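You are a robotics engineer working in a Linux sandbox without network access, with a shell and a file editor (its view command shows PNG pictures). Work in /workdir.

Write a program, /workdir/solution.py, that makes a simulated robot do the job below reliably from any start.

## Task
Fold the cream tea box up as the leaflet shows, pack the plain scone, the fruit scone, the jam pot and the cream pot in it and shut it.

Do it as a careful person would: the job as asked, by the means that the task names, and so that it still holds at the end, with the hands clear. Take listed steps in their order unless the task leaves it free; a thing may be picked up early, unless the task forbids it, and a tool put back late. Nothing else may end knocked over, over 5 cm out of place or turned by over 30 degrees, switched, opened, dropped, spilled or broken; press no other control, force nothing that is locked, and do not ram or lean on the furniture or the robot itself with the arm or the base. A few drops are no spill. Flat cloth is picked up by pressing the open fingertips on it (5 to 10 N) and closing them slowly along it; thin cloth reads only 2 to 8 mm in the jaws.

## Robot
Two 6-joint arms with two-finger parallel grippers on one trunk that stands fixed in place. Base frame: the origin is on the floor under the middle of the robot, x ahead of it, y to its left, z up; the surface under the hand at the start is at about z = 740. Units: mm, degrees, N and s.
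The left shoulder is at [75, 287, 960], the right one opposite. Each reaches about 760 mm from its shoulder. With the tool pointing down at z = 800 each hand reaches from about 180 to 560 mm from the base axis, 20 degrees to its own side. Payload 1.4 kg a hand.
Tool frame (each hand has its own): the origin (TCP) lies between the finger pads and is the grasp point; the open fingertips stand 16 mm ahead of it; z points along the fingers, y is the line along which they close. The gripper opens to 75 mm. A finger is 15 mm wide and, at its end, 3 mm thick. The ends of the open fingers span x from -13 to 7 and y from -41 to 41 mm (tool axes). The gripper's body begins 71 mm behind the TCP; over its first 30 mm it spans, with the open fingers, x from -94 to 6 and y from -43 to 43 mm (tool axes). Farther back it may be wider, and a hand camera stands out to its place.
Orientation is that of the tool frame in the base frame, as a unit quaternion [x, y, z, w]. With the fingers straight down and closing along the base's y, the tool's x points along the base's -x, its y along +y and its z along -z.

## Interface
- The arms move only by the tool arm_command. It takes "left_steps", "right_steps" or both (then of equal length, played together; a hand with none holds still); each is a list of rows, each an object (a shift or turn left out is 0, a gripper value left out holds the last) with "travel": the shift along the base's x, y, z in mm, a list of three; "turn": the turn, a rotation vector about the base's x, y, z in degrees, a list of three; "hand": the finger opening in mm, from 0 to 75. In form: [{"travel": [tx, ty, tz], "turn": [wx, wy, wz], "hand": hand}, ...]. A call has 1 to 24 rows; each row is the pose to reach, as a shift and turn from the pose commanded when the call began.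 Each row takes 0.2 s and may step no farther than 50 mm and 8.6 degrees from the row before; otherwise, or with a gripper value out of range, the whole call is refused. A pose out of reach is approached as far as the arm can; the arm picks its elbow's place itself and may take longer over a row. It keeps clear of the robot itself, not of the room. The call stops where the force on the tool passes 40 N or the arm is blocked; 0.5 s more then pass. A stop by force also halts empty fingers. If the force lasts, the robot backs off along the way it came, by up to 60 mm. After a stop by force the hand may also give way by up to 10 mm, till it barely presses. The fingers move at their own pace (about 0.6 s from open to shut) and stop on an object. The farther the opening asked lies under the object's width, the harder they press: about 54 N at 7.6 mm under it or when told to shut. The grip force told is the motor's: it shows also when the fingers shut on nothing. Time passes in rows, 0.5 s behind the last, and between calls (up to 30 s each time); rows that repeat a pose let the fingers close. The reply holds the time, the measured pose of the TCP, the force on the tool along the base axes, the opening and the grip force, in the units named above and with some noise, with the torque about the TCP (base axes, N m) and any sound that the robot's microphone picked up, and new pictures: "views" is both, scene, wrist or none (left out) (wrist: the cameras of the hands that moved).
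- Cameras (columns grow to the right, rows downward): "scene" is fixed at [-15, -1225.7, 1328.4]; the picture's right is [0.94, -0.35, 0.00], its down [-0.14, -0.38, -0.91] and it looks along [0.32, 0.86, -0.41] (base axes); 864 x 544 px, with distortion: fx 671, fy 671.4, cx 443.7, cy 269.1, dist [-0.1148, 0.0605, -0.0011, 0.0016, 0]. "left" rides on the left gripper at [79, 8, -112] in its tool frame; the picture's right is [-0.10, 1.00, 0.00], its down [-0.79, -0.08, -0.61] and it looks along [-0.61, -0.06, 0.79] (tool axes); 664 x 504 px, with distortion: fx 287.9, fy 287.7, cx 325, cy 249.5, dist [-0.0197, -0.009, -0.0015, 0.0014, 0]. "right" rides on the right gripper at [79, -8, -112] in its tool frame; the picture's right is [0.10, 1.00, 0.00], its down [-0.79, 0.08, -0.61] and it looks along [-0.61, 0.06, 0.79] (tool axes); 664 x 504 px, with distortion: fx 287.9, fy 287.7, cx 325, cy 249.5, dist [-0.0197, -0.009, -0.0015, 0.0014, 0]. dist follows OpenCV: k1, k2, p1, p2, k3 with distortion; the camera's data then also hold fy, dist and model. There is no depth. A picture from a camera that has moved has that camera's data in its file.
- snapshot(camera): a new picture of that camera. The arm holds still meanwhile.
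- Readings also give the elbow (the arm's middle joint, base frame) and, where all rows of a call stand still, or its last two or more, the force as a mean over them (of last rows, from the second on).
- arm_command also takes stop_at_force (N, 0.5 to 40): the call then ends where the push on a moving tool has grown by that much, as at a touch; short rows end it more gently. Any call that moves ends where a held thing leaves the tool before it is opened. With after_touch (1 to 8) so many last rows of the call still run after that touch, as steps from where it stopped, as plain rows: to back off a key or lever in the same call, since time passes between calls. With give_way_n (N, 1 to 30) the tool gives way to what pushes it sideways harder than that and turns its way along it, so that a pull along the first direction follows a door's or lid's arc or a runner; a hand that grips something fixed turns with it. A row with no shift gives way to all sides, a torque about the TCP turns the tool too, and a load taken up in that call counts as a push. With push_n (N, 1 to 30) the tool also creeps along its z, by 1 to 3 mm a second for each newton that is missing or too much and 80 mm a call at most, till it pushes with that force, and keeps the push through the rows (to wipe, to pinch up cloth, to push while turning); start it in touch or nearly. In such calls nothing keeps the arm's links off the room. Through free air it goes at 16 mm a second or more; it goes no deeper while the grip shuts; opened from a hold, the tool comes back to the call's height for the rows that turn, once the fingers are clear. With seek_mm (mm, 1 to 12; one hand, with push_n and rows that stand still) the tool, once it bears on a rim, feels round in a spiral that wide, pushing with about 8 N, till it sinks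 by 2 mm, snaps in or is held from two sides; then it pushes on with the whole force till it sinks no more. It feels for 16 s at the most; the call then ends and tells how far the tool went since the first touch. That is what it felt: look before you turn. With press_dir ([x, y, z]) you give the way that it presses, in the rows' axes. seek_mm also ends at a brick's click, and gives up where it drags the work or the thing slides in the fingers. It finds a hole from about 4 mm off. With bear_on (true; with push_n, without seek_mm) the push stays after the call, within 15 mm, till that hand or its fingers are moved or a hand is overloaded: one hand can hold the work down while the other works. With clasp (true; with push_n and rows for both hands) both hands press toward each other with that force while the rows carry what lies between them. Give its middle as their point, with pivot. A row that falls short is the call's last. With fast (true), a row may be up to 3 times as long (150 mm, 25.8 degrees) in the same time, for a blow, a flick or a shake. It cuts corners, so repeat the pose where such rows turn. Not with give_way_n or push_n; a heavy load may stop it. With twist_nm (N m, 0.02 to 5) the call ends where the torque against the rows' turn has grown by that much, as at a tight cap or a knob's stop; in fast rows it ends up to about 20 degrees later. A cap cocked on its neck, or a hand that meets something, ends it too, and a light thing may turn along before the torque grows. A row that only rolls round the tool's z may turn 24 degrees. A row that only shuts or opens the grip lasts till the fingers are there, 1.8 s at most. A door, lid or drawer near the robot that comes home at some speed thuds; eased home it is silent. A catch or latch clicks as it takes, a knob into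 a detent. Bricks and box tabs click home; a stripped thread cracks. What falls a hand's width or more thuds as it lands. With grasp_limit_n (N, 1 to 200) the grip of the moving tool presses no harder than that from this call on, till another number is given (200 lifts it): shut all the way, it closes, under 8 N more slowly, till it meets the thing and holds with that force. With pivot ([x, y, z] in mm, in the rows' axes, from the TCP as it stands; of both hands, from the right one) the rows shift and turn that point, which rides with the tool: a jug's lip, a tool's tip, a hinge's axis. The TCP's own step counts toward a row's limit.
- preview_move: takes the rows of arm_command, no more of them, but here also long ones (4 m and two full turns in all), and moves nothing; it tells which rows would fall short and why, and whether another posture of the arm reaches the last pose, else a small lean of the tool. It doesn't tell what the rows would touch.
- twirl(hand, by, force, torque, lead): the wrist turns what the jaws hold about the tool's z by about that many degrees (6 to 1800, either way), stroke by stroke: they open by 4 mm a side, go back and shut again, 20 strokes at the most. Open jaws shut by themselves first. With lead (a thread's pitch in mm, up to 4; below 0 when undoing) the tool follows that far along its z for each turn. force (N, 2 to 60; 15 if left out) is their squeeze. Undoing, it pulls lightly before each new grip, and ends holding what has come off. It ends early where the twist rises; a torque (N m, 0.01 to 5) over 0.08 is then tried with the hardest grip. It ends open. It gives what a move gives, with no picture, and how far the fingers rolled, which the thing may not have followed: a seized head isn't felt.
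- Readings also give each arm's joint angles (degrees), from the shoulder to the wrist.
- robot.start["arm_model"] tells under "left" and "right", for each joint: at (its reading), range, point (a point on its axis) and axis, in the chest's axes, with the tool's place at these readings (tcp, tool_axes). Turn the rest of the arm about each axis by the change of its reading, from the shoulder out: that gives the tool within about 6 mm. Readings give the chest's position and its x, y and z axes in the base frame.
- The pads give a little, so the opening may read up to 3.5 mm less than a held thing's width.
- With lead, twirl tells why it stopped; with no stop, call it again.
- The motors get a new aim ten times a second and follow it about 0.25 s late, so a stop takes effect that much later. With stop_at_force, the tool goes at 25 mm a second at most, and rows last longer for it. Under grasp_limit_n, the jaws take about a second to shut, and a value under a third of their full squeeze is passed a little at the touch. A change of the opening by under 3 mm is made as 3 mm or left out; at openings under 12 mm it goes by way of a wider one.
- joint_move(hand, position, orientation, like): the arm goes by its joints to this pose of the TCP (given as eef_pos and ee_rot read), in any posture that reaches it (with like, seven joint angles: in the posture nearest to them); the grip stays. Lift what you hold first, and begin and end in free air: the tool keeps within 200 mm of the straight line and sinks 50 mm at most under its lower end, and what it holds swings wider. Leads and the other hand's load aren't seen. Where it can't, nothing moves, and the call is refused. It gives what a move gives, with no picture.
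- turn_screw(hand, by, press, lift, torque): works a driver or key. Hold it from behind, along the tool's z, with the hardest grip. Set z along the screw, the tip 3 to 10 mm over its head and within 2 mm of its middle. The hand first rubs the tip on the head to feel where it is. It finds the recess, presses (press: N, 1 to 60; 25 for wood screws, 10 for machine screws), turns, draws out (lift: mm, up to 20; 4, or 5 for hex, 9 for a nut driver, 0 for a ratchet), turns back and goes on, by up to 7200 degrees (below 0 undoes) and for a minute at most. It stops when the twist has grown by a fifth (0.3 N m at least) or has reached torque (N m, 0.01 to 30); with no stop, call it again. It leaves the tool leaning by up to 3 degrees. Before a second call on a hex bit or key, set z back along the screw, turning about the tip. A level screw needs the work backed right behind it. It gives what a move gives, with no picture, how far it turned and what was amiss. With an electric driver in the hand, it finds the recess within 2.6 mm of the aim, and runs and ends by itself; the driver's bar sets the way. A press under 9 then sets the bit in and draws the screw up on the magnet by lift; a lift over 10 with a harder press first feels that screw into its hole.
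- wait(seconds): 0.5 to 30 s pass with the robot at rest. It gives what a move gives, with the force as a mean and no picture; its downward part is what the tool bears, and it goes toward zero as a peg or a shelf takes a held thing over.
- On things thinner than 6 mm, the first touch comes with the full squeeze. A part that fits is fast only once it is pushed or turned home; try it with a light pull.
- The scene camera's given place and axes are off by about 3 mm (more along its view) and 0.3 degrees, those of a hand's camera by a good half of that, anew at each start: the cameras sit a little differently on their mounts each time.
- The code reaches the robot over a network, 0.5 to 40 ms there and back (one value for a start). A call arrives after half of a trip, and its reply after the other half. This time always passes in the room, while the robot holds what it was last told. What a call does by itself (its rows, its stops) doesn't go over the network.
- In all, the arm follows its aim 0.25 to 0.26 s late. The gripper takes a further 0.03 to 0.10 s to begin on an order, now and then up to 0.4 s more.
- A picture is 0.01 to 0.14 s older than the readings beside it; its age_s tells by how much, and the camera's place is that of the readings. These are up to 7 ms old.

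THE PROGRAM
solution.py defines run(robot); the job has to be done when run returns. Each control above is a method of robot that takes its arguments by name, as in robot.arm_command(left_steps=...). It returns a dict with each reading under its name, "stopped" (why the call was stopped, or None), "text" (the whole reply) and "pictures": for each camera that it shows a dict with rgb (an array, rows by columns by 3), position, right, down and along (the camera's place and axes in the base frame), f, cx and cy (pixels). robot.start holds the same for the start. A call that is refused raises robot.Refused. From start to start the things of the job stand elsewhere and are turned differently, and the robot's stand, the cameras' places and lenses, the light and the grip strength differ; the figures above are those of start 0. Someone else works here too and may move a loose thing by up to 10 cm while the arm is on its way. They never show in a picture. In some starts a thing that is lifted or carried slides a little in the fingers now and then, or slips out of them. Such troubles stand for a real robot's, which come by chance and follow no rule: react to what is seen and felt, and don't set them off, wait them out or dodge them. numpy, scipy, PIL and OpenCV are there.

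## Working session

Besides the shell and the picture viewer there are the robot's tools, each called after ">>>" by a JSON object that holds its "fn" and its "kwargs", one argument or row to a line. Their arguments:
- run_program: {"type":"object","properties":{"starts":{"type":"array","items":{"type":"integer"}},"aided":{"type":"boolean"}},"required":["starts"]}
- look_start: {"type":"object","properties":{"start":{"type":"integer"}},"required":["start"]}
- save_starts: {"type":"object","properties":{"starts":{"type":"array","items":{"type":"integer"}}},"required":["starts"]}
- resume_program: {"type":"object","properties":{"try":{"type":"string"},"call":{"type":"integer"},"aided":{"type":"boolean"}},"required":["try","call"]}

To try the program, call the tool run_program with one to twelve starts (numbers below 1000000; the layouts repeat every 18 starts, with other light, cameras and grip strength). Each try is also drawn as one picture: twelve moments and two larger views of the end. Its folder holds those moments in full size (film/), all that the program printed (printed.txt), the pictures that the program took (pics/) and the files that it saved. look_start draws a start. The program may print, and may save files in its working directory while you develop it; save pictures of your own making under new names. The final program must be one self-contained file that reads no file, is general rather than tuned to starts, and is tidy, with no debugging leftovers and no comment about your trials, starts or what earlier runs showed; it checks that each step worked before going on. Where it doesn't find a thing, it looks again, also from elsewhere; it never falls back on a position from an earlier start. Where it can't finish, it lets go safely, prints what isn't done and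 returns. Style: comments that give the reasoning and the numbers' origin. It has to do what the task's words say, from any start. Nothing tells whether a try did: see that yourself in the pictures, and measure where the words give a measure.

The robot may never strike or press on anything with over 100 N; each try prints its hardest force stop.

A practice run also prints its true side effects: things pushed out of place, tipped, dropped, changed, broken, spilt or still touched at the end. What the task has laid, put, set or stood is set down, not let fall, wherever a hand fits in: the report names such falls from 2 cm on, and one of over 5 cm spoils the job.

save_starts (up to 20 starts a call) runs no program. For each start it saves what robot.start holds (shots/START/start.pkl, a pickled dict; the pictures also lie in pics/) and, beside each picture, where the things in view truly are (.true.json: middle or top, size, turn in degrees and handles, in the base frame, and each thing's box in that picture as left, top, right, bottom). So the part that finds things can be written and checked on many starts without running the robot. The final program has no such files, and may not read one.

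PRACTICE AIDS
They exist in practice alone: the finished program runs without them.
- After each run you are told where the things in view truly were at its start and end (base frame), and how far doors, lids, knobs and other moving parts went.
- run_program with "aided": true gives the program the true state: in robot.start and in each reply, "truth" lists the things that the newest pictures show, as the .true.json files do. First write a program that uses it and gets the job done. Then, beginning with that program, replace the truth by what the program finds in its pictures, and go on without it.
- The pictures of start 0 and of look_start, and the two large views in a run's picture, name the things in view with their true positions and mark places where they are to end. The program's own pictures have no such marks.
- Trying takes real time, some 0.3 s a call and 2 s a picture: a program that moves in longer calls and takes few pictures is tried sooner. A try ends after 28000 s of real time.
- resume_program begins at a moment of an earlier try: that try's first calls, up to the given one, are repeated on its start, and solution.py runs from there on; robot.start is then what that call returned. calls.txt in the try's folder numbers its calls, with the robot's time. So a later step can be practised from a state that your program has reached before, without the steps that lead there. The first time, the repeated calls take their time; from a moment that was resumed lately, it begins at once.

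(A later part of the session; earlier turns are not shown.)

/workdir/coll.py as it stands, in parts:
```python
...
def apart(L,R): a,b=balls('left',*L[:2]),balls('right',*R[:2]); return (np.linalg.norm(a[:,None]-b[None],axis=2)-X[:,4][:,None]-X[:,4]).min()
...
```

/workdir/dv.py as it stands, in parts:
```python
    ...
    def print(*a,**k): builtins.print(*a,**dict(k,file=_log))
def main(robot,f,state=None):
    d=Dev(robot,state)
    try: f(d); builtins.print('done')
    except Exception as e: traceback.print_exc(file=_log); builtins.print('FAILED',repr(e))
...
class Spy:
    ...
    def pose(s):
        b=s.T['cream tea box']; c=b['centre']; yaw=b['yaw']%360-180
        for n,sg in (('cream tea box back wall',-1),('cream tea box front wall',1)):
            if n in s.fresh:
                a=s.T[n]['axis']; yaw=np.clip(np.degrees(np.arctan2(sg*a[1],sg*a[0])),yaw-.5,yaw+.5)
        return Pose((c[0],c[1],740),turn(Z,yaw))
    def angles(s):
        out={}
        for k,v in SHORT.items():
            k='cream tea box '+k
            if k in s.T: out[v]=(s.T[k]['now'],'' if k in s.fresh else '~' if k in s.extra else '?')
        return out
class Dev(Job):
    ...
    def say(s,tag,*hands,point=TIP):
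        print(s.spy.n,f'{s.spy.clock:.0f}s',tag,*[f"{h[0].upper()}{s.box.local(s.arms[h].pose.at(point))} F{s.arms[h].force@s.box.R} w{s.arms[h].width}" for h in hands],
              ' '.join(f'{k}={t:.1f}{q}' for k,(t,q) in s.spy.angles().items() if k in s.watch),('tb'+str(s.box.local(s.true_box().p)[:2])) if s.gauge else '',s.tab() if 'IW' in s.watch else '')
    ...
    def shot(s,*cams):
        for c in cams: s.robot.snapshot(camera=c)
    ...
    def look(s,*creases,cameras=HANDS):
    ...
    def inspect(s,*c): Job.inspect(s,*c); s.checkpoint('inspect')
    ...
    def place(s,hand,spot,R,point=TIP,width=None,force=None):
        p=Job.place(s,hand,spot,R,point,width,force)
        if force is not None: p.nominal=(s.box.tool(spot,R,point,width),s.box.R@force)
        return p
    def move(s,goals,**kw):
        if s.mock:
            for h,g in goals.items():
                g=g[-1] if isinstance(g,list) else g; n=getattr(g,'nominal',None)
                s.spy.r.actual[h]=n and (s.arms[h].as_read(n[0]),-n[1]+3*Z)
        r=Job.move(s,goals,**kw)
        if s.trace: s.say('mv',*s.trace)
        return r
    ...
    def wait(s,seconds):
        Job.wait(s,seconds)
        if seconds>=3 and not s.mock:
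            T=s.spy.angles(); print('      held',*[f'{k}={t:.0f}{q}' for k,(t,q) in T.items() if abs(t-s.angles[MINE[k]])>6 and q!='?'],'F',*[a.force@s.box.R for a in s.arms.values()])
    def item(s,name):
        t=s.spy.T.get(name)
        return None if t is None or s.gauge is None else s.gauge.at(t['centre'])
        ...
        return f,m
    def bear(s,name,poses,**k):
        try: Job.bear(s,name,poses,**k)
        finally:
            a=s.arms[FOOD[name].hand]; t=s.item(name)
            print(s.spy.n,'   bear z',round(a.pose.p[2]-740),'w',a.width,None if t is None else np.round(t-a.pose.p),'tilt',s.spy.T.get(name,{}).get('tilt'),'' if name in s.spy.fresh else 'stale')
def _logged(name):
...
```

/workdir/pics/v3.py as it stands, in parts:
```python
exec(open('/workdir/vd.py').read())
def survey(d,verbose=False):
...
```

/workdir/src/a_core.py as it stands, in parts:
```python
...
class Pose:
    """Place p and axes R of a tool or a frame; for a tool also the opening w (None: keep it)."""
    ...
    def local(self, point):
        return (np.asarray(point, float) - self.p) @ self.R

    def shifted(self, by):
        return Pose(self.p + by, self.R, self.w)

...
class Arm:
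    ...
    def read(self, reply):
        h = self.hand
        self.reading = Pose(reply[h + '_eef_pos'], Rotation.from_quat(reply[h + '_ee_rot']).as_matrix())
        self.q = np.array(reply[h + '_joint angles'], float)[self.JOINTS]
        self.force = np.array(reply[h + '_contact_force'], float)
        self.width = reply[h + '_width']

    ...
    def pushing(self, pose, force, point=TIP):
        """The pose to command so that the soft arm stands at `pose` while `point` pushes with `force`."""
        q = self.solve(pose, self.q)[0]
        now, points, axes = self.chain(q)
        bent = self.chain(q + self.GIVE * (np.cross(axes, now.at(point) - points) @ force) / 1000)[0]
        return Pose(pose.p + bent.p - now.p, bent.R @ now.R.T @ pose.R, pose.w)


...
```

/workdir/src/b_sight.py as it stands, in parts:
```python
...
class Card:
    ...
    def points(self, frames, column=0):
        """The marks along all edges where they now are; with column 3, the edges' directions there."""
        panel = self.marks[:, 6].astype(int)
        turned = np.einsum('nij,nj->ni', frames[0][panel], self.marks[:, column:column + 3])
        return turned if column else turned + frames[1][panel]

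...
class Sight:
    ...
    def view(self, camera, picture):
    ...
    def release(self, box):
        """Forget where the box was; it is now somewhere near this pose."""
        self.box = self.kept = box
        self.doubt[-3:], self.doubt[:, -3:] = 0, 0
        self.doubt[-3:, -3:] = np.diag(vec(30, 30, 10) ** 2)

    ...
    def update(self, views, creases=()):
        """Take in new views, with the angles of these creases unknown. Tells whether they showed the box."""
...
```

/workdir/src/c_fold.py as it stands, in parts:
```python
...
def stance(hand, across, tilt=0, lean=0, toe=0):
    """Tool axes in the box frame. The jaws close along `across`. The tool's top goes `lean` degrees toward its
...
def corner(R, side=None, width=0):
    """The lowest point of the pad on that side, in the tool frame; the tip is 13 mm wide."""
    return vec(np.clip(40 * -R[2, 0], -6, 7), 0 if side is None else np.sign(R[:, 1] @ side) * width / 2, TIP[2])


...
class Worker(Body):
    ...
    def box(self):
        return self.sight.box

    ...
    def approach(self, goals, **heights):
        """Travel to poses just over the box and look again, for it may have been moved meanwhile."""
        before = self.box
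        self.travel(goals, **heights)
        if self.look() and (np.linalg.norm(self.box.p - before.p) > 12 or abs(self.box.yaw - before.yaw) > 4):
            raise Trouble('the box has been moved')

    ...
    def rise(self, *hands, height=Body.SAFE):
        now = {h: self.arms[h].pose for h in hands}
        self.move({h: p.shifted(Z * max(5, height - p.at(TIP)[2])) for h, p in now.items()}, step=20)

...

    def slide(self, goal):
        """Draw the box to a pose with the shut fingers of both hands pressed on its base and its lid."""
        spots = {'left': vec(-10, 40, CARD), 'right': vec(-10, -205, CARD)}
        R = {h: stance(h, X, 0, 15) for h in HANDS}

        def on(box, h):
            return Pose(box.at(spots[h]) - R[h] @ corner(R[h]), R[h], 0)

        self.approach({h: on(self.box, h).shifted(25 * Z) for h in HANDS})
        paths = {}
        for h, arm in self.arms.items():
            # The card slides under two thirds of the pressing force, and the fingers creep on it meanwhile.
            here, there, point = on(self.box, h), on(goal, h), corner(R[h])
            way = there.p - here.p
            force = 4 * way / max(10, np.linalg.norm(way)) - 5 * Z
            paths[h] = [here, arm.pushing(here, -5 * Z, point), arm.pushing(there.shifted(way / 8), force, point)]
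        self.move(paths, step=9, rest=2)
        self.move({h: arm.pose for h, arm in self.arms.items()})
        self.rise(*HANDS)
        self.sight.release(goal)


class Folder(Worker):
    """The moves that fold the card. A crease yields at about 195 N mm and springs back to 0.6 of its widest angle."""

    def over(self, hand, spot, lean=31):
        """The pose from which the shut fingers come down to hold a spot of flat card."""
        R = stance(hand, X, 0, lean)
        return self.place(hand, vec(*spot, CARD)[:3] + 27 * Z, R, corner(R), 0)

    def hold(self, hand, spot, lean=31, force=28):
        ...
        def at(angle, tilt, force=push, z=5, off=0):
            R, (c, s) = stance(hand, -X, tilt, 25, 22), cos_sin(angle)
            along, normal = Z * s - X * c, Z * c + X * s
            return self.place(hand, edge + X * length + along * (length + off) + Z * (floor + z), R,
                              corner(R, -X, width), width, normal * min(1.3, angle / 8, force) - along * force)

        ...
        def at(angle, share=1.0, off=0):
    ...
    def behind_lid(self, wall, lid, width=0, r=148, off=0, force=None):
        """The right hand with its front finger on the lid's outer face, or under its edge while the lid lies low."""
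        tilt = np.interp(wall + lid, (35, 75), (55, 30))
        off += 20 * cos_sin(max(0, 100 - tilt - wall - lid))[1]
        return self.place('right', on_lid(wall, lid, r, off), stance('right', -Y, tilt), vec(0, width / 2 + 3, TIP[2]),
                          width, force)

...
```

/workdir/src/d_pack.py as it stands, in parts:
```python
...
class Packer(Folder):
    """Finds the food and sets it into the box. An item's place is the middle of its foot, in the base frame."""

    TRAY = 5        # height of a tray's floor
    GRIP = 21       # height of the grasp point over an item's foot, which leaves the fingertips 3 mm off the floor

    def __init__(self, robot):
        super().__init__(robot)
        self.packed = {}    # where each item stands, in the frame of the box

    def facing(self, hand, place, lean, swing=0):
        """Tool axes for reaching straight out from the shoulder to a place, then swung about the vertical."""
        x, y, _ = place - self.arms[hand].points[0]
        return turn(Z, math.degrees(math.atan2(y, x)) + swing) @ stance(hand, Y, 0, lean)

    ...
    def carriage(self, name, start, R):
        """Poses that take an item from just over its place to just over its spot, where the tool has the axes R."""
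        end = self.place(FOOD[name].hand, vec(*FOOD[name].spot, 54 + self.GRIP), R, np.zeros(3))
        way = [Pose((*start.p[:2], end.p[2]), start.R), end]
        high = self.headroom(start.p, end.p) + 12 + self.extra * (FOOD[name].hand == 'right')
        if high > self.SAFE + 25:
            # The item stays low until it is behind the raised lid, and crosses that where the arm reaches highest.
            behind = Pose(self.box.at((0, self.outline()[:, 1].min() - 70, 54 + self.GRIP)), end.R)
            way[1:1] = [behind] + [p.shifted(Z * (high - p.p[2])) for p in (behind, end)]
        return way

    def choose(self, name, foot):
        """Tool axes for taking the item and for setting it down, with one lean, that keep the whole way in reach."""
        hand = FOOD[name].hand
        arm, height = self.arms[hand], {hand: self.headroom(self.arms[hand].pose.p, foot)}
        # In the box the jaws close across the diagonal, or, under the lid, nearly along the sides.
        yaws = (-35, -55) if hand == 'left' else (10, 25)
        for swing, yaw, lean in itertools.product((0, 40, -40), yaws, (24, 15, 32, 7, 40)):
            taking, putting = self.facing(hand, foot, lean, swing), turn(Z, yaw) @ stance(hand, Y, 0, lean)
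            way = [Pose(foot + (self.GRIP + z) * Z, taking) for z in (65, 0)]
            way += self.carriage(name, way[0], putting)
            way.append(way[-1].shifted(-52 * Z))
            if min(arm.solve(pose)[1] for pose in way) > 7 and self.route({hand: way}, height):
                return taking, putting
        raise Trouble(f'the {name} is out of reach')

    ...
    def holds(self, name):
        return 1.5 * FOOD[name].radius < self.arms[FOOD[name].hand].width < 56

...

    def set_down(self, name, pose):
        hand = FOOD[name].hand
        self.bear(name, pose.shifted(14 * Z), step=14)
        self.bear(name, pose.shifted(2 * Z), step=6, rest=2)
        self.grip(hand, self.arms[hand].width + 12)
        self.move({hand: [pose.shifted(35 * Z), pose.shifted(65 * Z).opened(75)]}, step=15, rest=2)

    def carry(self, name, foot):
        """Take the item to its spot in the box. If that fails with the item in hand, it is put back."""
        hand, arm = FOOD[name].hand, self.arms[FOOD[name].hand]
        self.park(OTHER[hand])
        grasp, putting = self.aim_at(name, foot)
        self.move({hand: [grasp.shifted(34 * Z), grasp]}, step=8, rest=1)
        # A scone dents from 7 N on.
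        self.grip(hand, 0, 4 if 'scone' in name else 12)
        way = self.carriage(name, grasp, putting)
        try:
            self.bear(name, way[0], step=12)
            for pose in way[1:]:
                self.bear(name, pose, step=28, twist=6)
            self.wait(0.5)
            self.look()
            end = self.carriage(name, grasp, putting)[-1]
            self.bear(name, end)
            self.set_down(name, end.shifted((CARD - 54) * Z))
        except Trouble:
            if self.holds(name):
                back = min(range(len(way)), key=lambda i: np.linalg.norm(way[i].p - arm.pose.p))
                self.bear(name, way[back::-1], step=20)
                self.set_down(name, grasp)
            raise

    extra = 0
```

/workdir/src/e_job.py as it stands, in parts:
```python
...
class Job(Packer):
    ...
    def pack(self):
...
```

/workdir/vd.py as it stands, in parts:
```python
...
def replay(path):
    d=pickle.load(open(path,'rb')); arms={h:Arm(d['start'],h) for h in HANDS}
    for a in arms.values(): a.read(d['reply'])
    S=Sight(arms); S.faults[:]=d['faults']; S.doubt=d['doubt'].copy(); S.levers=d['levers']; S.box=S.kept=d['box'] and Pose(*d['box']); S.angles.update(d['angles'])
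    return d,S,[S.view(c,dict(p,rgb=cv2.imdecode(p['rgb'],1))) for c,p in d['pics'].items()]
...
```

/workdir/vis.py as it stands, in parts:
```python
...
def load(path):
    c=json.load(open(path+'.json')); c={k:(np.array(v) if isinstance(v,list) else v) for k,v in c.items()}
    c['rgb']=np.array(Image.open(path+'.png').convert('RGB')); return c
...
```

```bash
cd /workdir; python3 - <<'E'
p='src/c_fold.py'; s=open(p).read()
a=s.index("    def slide(self, goal):"); b=s.index("class Folder(Worker):")
s=s[:a]+'''    def slide(self, goal):
        """Draw the box to a pose with the shut fingers of both hands pressed on it, well apart."""
        # While the front wall lies flat, the left hand can press on that to stay on its own side.
        front = self.angles['front wall'] < 3 and self.box.p[1] < -20
        spots = {'left': vec(-10, 155 if front else 40, CARD), 'right': vec(-10, -205, CARD)}
        # Upright fingers keep their pressure best; they lean only where the arm could not reach otherwise.
        far = {h: np.linalg.norm((self.box.at(spots[h]) - self.arms[h].points[0])[:2]) for h in HANDS}
        R = {h: stance(h, Y, 0, np.interp(far[h], (450, 560), (0, 24))) for h in HANDS}

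        def on(box, h):
            return Pose(box.at(spots[h]) - R[h] @ corner(R[h]), R[h], 0)

        self.approach({h: on(self.box, h).shifted(25 * Z) for h in HANDS})
        paths = {}
        for h, arm in self.arms.items():
            # The card slides under a third of the pressing force, and the fingers creep on it meanwhile.
            here, there, point = on(self.box, h), on(goal, h), corner(R[h])
            way = there.p - here.p
            force = 2.5 * way / max(10, np.linalg.norm(way)) - 8 * Z
            paths[h] = [here, arm.pushing(here, -8 * Z, point), arm.pushing(there.shifted(way / 8), force, point)]
        self.move(paths, step=9, rest=2)
        self.move({h: arm.pose for h, arm in self.arms.items()})
        self.rise(*HANDS)
        self.sight.release(goal)


'''+s[b:]
open(p,'w').write(s)
p='src/d_pack.py'; s=open(p).read()
s=s.replace("54 + self.GRIP","self.CARRY + self.GRIP").replace("way.append(way[-1].shifted(-52 * Z))","way.append(way[-1].shifted(-self.CARRY * Z))")
s=s.replace("""off the floor
""","""off the floor
    CARRY = 60      # height of a carried item's foot: over the walls, even after it has slid by 10 mm
""")
s=s.replace("""            self.wait(0.5)
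            self.look()
            end = self.carriage(name, grasp, putting)[-1]
            self.bear(name, end)
            self.set_down(name, end.shifted((CARD - 54) * Z))
""","""            self.wait(0.5)
            views = self.views()
            self.sight.update(views)
            end, slid = self.carriage(name, grasp, putting)[-1], self.slid(name, views[HANDS.index(hand)])
            self.bear(name, end)
            self.set_down(name, end.shifted((CARD - self.CARRY + slid) * Z))
""")
s=s.replace('''    def set_down(self''','''    def slid(self, name, view):
        """How far the item has slid down in the fingers: so far that its top is seen straight under the grasp point."""
        food, held = FOOD[name], self.arms[FOOD[name].hand].pose.p
        height = held[2] - self.GRIP + food.height
        top, match = view.food(name, height)
        if match < 0.5 or np.linalg.norm((top - held)[:2]) > 35:
            return 0
        ray = top - view.camera.p
        drop = -ray[2] * ((held - top)[:2] @ ray[:2]) / (ray[:2] @ ray[:2])
        # The grasp itself may be off by what looks like 3 mm.
        return np.clip(drop - 2, 0, 16)

    def set_down(self''')
open(p,'w').write(s)
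p='dv.py'; s=open(p).read()
s=s.replace("    def bear(s,name","    def slid(s,name,view):\n        r=Job.slid(s,name,view); t=s.item(name); print('   slid',round(float(r),1),'true',t is not None and round(s.arms[FOOD[name].hand].pose.p[2]-t[2]-6)); return r\n    def bear(s,name")
s=s.replace("""            print(s.spy.n,'   bear z'""","""            if t is None or np.linalg.norm(t-a.pose.p+(0,0,6))>7 or not s.holds(name): print(s.spy.n,'   bear z'""")
open(p,'w').write(s)
E
cat > /tmp/c.py <<'E'
exec(open('/workdir/vd.py').read()); exec(open('/workdir/src/c_fold.py').read()); exec(open('/workdir/src/d_pack.py').read())
for r in ('110','123','119'):
    k=0
    for f in sorted(glob.glob(f'runs/078_start{r}/look_*.pkl')):
        if pickle.load(open(f,'rb'))['caller']!='carry': continue
        d,S,V=replay(f); P=Packer.__new__(Packer); P.arms=S.arms; n=list(FOOD)[k]; k+=1; v=V[HANDS.index(FOOD[n].hand)]
        held=P.arms[FOOD[n].hand].pose.p; top,m=v.food(n,held[2]-21+FOOD[n].height); print(r,n,top-held,round(m,2),P.slid(n,v))
E
python3 /tmp/c.py
```

```text
110 plain scone [-10.53  10.67   5.  ] 0.35 0
110 fruit scone [ 0.27 -2.06  5.  ] 0.69 0.0
110 jam pot [-25.25  -4.26   9.  ] 0.56 15.161574245254197
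110 cream pot [ 2.8  -0.02  7.  ] 0.95 0.0
123 plain scone [-0.17  0.1   5.  ] 0.55 0.0
123 fruit scone [-0.5  -0.79  5.  ] 0.65 0.0
123 jam pot [-15.04  -4.41   9.  ] 0.55 7.2791585536671555
123 cream pot [3.   0.75 7.  ] 0.83 0.0
119 plain scone [-1.19  1.93  5.  ] 0.5 0.0
119 fruit scone [ 0.47 -1.03  5.  ] 0.61 0.0
```

```bash
cd /workdir; python3 - <<'E'
p='src/d_pack.py'; s=open(p).read()
a=s.index("    def slid(self"); b=s.index("    def set_down(self")
s=s[:a]+s[b:]
a=s.index("            views = self.views()\n"); b=s.index("        except Trouble:\n            if self.holds")
s=s[:a]+'''            self.look()
            end = self.carriage(name, grasp, putting)[-1]
            self.bear(name, end)
            self.set_down(name, end.shifted((CARD - self.CARRY) * Z))
'''+s[b:]
s=s.replace(" + self.extra * (FOOD[name].hand == 'right')","").replace("\n    extra = 0\n","")
open(p,'w').write(s)
p='dv.py'; s=open(p).read()
a=s.index("    def slid(s"); b=s.index("    def bear(s,name"); s=s[:a]+s[b:]
open(p,'w').write(s)
p='src/c_fold.py'; s=open(p).read()
s+='''
    def shut_lid(self, push=8):
        """Shut the lid. Only the flap's friction keeps it down, so the flap has to be sprung in past the front wall."""
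        wall, lid = self.angles['back wall'], self.angles['lid']

        def ramp(y, z, force=0):
            # At this lean the slanting side of the shut fingers stands upright; the spot is its lower end.
            return self.place('left', vec(0, y, z), stance('left', X, 0, 48), vec(-6, 0, TIP[2]), 0, -force * Y)

        def astride(lid, forward=0, down=0):
            # The front finger bears on the lid, and the rear one stands behind the back wall.
            return self.behind_lid(88, lid, 75, 66, force=forward * Y - down * Z)

        beside = self.behind_lid(wall - 12, lid, r=200 if wall + lid < 75 else 148)
        above = self.place('right', vec(0, self.box.local(beside.at(TIP))[1] - 15, 215), stance('right', -Y, 10), width=0)
        self.approach({'right': above, 'left': ramp(112, 75)}, right=TABLE + 215)
        self.move({'right': beside}, step=40, twist=8)
        # The left hand keeps the box from sliding while the right one pushes the lid over.
        self.move({'right': self.behind_lid(wall - 12, lid), 'left': [ramp(104, 34), ramp(91, 34)]})
        self.move({'right': [self.behind_lid(a, max(lid, a / 7)) for a in np.linspace(wall, max(wall, 70), 4)] +
                   [self.behind_lid(80, max(lid, 11), 40), self.behind_lid(90, max(lid, 12), 75), self.behind_lid(90, max(lid, 30), 75)]}, step=16)
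        self.move({'right': [self.behind_lid(90, max(lid, 45), 75, 115), self.behind_lid(90, 58, 75, 66, force=-2 * Z)]})
        # The wings are now inside the back ears, and hold the wall up.
        self.move({'left': ramp(106, 60)})
        self.move({'right': astride(73, 1, 2.5)}, step=5, rest=1)
        self.move({'right': astride(73, push - 1, 3), 'left': ramp(72, 60, push)}, step=6, rest=2)
        self.move({'right': astride(88, push - 1, 8), 'left': ramp(78, 58, push)}, step=3, rest=2)
        self.move({'right': astride(88, 0, 8), 'left': ramp(105, 64)}, rest=1)
        self.move({'right': astride(92, 0, 16)}, step=4, rest=1)
        self.wait(14)
        self.move({'right': [self.behind_lid(90, 90, 75, 64), self.behind_lid(90, 90, 75, 58, 50)]}, step=8)
'''
open(p,'w').write(s)
E
cat > solution.py <<'E'
def run(robot):
    exec(open('/workdir/dv.py').read(),globals())
    def f(d):
        d.pack(); d.inspect('back wall','lid')
        d.watch=('BW','LID','FL','RW','LW'); d.trace=HANDS
        d.shut_lid(); d.trace=()
        d.angles.update({'back wall':88,'lid':92,'flap':88}); d.inspect(); d.wait(20); d.shot('scene'); d.say('end')
    main(robot,f,'074_start12')
E
```

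```text
(no output)
```

>>> {"fn": "resume_program", "kwargs": {
  "try": "074_start12",
  "call": 412,
  "aided": true
}}

```text
start 12: the program ran to its end; ended at 911 s after 124 calls; force stops 0; side effects: none; picture: runs/080_start12/film.png
truly, at the start (base frame, mm): cream tea box middle [419.0, -43.0, 741.0], turned -178.0 degrees; plain scone middle [363.0, 320.0, 760.0], turned 107.0 degrees; cream tea box inside top [419.0, -44.0, 743.0], turned -178.0 degrees; fruit scone middle [390.0, 234.0, 760.0], turned 147.0 degrees; jam pot middle [436.0, -469.0, 760.0], turned -161.0 degrees; cream pot middle [466.0, -554.0, 759.0], turned -161.0 degrees; cream tea box right lid wing middle [331.0, -265.0, 741.0], turned to 0.0 degrees (shut 90.0, open 0.0); cream tea box lid flap middle [430.0, -360.0, 741.0], turned to 0.0 degrees (shut 90.0, open 0.0); cream tea box lid middle [427.0, -259.0, 741.0], turned to 0.0 degrees (shut 90.0, open 0.0); cream tea box left lid wing middle [523.0, -259.0, 741.0], turned to 0.0 degrees (shut 90.0, open 0.0); cream tea box right back ear middle [318.0, -156.0, 741.0], turned to 0.0 degrees (shut 90.0, open 0.0); scone tray middle [377.0, 277.0, 745.0], turned -163.0 degrees; cream tea box back wall middle [423.0, -153.0, 741.0], turned to -0.0 degrees (shut 90.0, open 0.0); preserves tray middle [451.0, -512.0, 745.0], turned -161.0 degrees; cream tea box left back ear middle [528.0, -149.0, 741.0], turned to 0.0 degrees (shut 90.0, open 0.0); cream tea box right side middle [314.0, -46.0, 741.0], turned to 0.0 degrees (shut 90.0, open 0.0)
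truly, at the end (base frame, mm): cream tea box middle [378.0, 21.0, 741.0], turned 176.0 degrees; cream tea box inside top [378.0, 19.0, 743.0], turned 176.0 degrees; cream tea box wall top middle [383.0, 106.0, 785.0], turned to 88.4 degrees (shut 90.0, open 0.0); cream tea box right front ear middle [326.0, 110.0, 763.0], turned to 89.5 degrees (shut 90.0, open 0.0); cream tea box inner wall middle [383.0, 103.0, 764.0], turned to 90.6 degrees (shut 90.0, open 0.0); cream tea box front wall middle [383.0, 110.0, 763.0], turned to 89.3 degrees (shut 90.0, open 0.0); cream tea box lid flap middle [383.0, 98.0, 761.0], turned to 84.5 degrees (shut 90.0, open 0.0); cream tea box lid middle [377.0, 13.0, 781.0], turned to 95.0 degrees (shut 90.0, open 0.0); cream tea box right side middle [294.0, 26.0, 763.0], turned to 89.6 degrees (shut 90.0, open 0.0); cream tea box right lid wing middle [297.0, 21.0, 765.0], turned to 87.5 degrees (shut 90.0, open 0.0); cream tea box back wall middle [372.0, -69.0, 763.0], turned to 87.2 degrees (shut 90.0, open 0.0); cream tea box right back ear middle [313.0, -61.0, 763.0], turned to 89.3 degrees (shut 90.0, open 0.0); cream tea box left side middle [461.0, 15.0, 763.0], turned to 90.2 degrees (shut 90.0, open 0.0); scone tray middle [377.0, 277.0, 745.0], turned -163.0 degrees; box leaflet middle [664.0, -117.0, 873.0], turned -86.0 degrees; preserves tray middle [451.0, -512.0, 745.0], turned -161.0 degrees
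truly, parts that move: cream tea box right lid wing turns from 90 (shut) to 0 (open) degrees: 0 at the start, -0.1 to 144.8 on the way, 87.5 at the end; cream tea box lid flap turns from 90 (shut) to 0 (open) degrees: 0 at the start, 0 to 120 on the way, 84.5 at the end; cream tea box lid turns from 90 (shut) to 0 (open) degrees: 0 at the start, -8.2 to 95.1 on the way, 95 at the end; cream tea box left lid wing turns from 90 (shut) to 0 (open) degrees: 0 at the start, 0 to 150.5 on the way, 89.4 at the end; cream tea box right back ear turns from 90 (shut) to 0 (open) degrees: 0 at the start, -32.5 to 151.7 on the way, 89.3 at the end; cream tea box back wall turns from 90 (shut) to 0 (open) degrees: -0 at the start, -26.1 to 90.9 on the way, 87.2 at the end; cream tea box left back ear turns from 90 (shut) to 0 (open) degrees: 0 at the start, -28 to 156.4 on the way, 89.4 at the end; cream tea box right side turns from 90 (shut) to 0 (open) degrees: 0 at the start, 0 to 147.6 on the way, 89.6 at the end
done
```

```bash
cd /workdir; ls runs | tail -1; cat runs/080_start12/log.txt | tr -s ' ' | cut -c1-220
```

```text
080_start12
resumed inspect 723.4 723.4
417 729s see plain [376. 322. 745.] 0.98 err[-0.2 -2.2] z745 
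417 729s CARRY plain scone
421 731s see plain [377. 323. 745.] 0.96 err[ 1.2 -1.8] z745 
423 732s see plain [377. 323. 745.] 0.95 err[ 1.2 -1.3] z745 
430 742s carry [46 65] box[395.1 16.4] -3.8 err[ 0.6 -4. ] -0.3 RS=90/89 LS=92/90 RFE=84/90 LFE=90/90 RBE=91/90? LBE=94/92 FW=89/89 WT=94/89 IW=92/90 BW=45/43 LID=3/0~ FL=56/55 RW=87/86? LW=90/89?
436 749s see plain [430. 48. 743.] 0.97 err[ 0.5 -2.2] z743 
439 753s see fruit [403. 238. 745.] 0.97 err[-1. -1.] z745 
439 753s CARRY fruit scone
443 755s see fruit [405. 237. 745.] 0.94 err[ 0.7 -1.7] z745 
445 757s see fruit [405. 236. 745.] 0.95 err[ 0.8 -2.5] z745 
452 766s carry [67 75] box[395.1 16.5] -3.8 err[ 0.7 -3.9] -0.2 WT=95/89
458 773s see fruit [365. 52. 743.] 0.93 err[-0.3 -2.9] z743 
463 778s see jam p [ 447. -466. 745.] 0.83 err[-8.6 -2.2] z745 
463 778s CARRY jam pot
467 781s see jam p [ 448. -466. 745.] 0.88 err[-7.7 -1.8] z745 
469 783s see jam p [ 449. -463. 745.] 0.79 err[-7.2 0.7] z745 
472 bear z 78 w 38.6 [ 8. -1. -4.] tilt 0 
473 bear z 79 w 38.6 [ 7. 2. -6.] tilt 0 
474 bear z 222 w 38.6 [ 9. 2. -6.] tilt 0 
475 bear z 221 w 38.6 [ 5. 5. -8.] tilt 1 
479 799s carry [47 75] box[395.2 16.7] -3.8 err[ 0.7 -3.7] -0.3 WT=95/89 LID=3/5? LW=88/89
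485 806s see jam p [432. -18. 743.] 0.91 err[ 1.5 -1.8] z743 
488 810s see cream [ 477. -548. 745.] 0.60 err[-9.5 0.7] z745 
488 810s CARRY cream pot
492 813s see cream [ 477. -550. 745.] 0.81 err[-9.4 -0.7] z745 
494 814s see cream [ 477. -549. 745.] 0.73 err[-9.9 -0.5] z745 
497 bear z 78 w 46.8 [ 8. -2. -7.] tilt 0 
498 bear z 80 w 46.8 [ 7. 2. -9.] tilt 1 
499 bear z 223 w 46.8 [ 8. 3. -8.] tilt 1 
500 bear z 224 w 46.8 [ 4. 4. -11.] tilt 1 
501 bear z 80 w 46.8 [ 4. 2. -12.] tilt 1 
504 830s carry FAILED [14 6] box[395.2 16.7] -3.8 err[ 0.7 -3.7] -0.3 WT=95/89
505 bear z 79 w 46.8 [ 4. 2. -11.] tilt 1 
510 837s see cream [366. -13. 743.] 0.93 err[2.7 0.9] z743 
514 840s inspect [69 74] box[395.4 15.7] -3.8 err[ 1. -4.7] -0.3 WT=95/89 LW=91/89
514 840s SHUT_LID
516 846s mv L[ 0.1 115.2 70.7] F[-2.6 -0.7 0.5] w0.0 R[ -0.6 -307.3 212.6] F[-0.9 0.1 -0.6] w0.0 BW=42.6~ LID=5.3 FL=55.3 RW=86.0? LW=89.4? tb[-1. 4.7] 
518 846s approach [76 83] box[396. 17.6] -3.7 err[ 1.5 -2.8] -0.2 WT=96/89
519 848s mv L[ -0.2 113. 70.9] F[-2.2 -0.2 0. ] w0.0 R[ -1.8 -294.6 134.7] F[-0.2 -0.2 0.1] w0.0 BW=42.6~ LID=5.3 FL=55.3 RW=86.0? LW=89.4? tb[-1.5 2.8] 
520 850s mv L[ 1.5 94.3 29.8] F[-0.2 1.7 1.2] w0.0 R[ -1.1 -249.1 102.9] F[ 0.5 -0.5 -0.4] w0.0 BW=41.7~ LID=5.1 FL=55.3 RW=86.0 LW=89.4 tb[-1.4 1.8] 
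521 855s mv L[ 1.3 94.3 29.7] F[ 0.6 -0.5 0.4] w0.0 R[ -1.6 -52.5 150.8] F[-2. -3.1 0.1] w74.9 BW=89.7~ LID=29.1 FL=55.3 RW=86.0 LW=89.4 tb[-1.4 1.8] 
522 857s mv L[ 1.2 94.2 29.7] F[0.5 1.1 1.7] w0.0 R[ -0.5 -68.6 59.7] F[-1.3 1.5 2.3] w74.9 BW=90.6 LID=57.7 FL=55.1 RW=86.0? LW=89.4? tb[-1.3 0.8] 
523 858s mv L[ 1.1 109.8 54.5] F[ 2.4 1.3 -2.1] w0.0 R[ -0.7 -68.5 59.7] F[-1.4 -0.1 2.9] w74.9 BW=90.6 LID=57.7 FL=55.1 RW=86.0? LW=89.4? tb[-1.3 0.8] 
524 859s mv L[ 1.1 109.8 54.4] F[ 0.9 -0.7 -0.3] w0.0 R[ -1.1 -63.3 45.8] F[-0.1 -0.2 2.4] w74.9 BW=90.6 LID=70.9 FL=55.1 RW=86.0? LW=89.4? tb[-1.3 0.8] 
525 862s mv L[ 0.1 68.4 59.3] F[-2.1 8.5 0.2] w0.0 R[ -1.6 -55.6 49.5] F[-3.2 -7.4 6. ] w74.5 BW=89.4 LID=67.9 FL=120.0 RW=86.0? LW=89.4? tb[-1.9 8.8] 
526 865s mv L[-1.2 80.5 50.3] F[-0.3 8.9 -5. ] w0.0 R[ -3.4 -47.6 41.5] F[ 1.4 -12. 19.2] w74.9 BW=90.9 LID=70.1 FL=113.9 RW=86.0? LW=89.4? tb[-2.3 13.8] 
527 866s mv L[ 1.1 108.7 58.8] F[ 1.4 0.6 -0.1] w0.0 R[ -1.1 -61. 24. ] F[2.7 3.7 4.6] w74.9 BW=87.2 LID=95.1 FL=84.5 RW=86.0? LW=89.4? tb[-2.8 7.7] 
528 868s mv L[ 1. 108.7 58.8] F[ 1.3 -0. -0.1] w0.0 R[ -3.9 -61.2 20.2] F[-0.7 -0. 19.5] w74.9 BW=87.2 LID=95.1 FL=84.5 RW=86.0? LW=89.4? tb[-2.8 6.7] 
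 held WT=88 BW=87 LID=95 FL=84 F [ 0.8 0.1 -0.8] [ 1. 0.1 19.2]
530 886s mv L[ 0.9 108.7 58.8] F[0.5 0.4 0.2] w0.0 R[ -1. -65.3 72.8] F[ 0. -0.3 -1. ] w74.9 BW=87.2 LID=95.0 FL=84.5 RW=86.0? LW=89.4? tb[-2.8 7.7] 
534 890s inspect [54 62] box[393.2 23.3] -3.1 err[-0.3 -2.2] -0.1 RS=93/90 LS=98/90? LBE=93/89? WT=97/88 BW=87/87 LID=96/95 FL=88/84
 held WT=88 F [-1.8 -0.1 0.4] [-0.5 0.5 1. ]
536 911s end BW=87.2 LID=95.0 FL=84.5 RW=87.5 LW=89.4? tb[0.3 2.2] 
```

```bash
cd /workdir; wc -l src/*.py dv.py
```

```text
  302 src/a_core.py
  436 src/b_sight.py
  469 src/c_fold.py
  144 src/d_pack.py
  135 src/e_job.py
  164 dv.py
 1650 total
```

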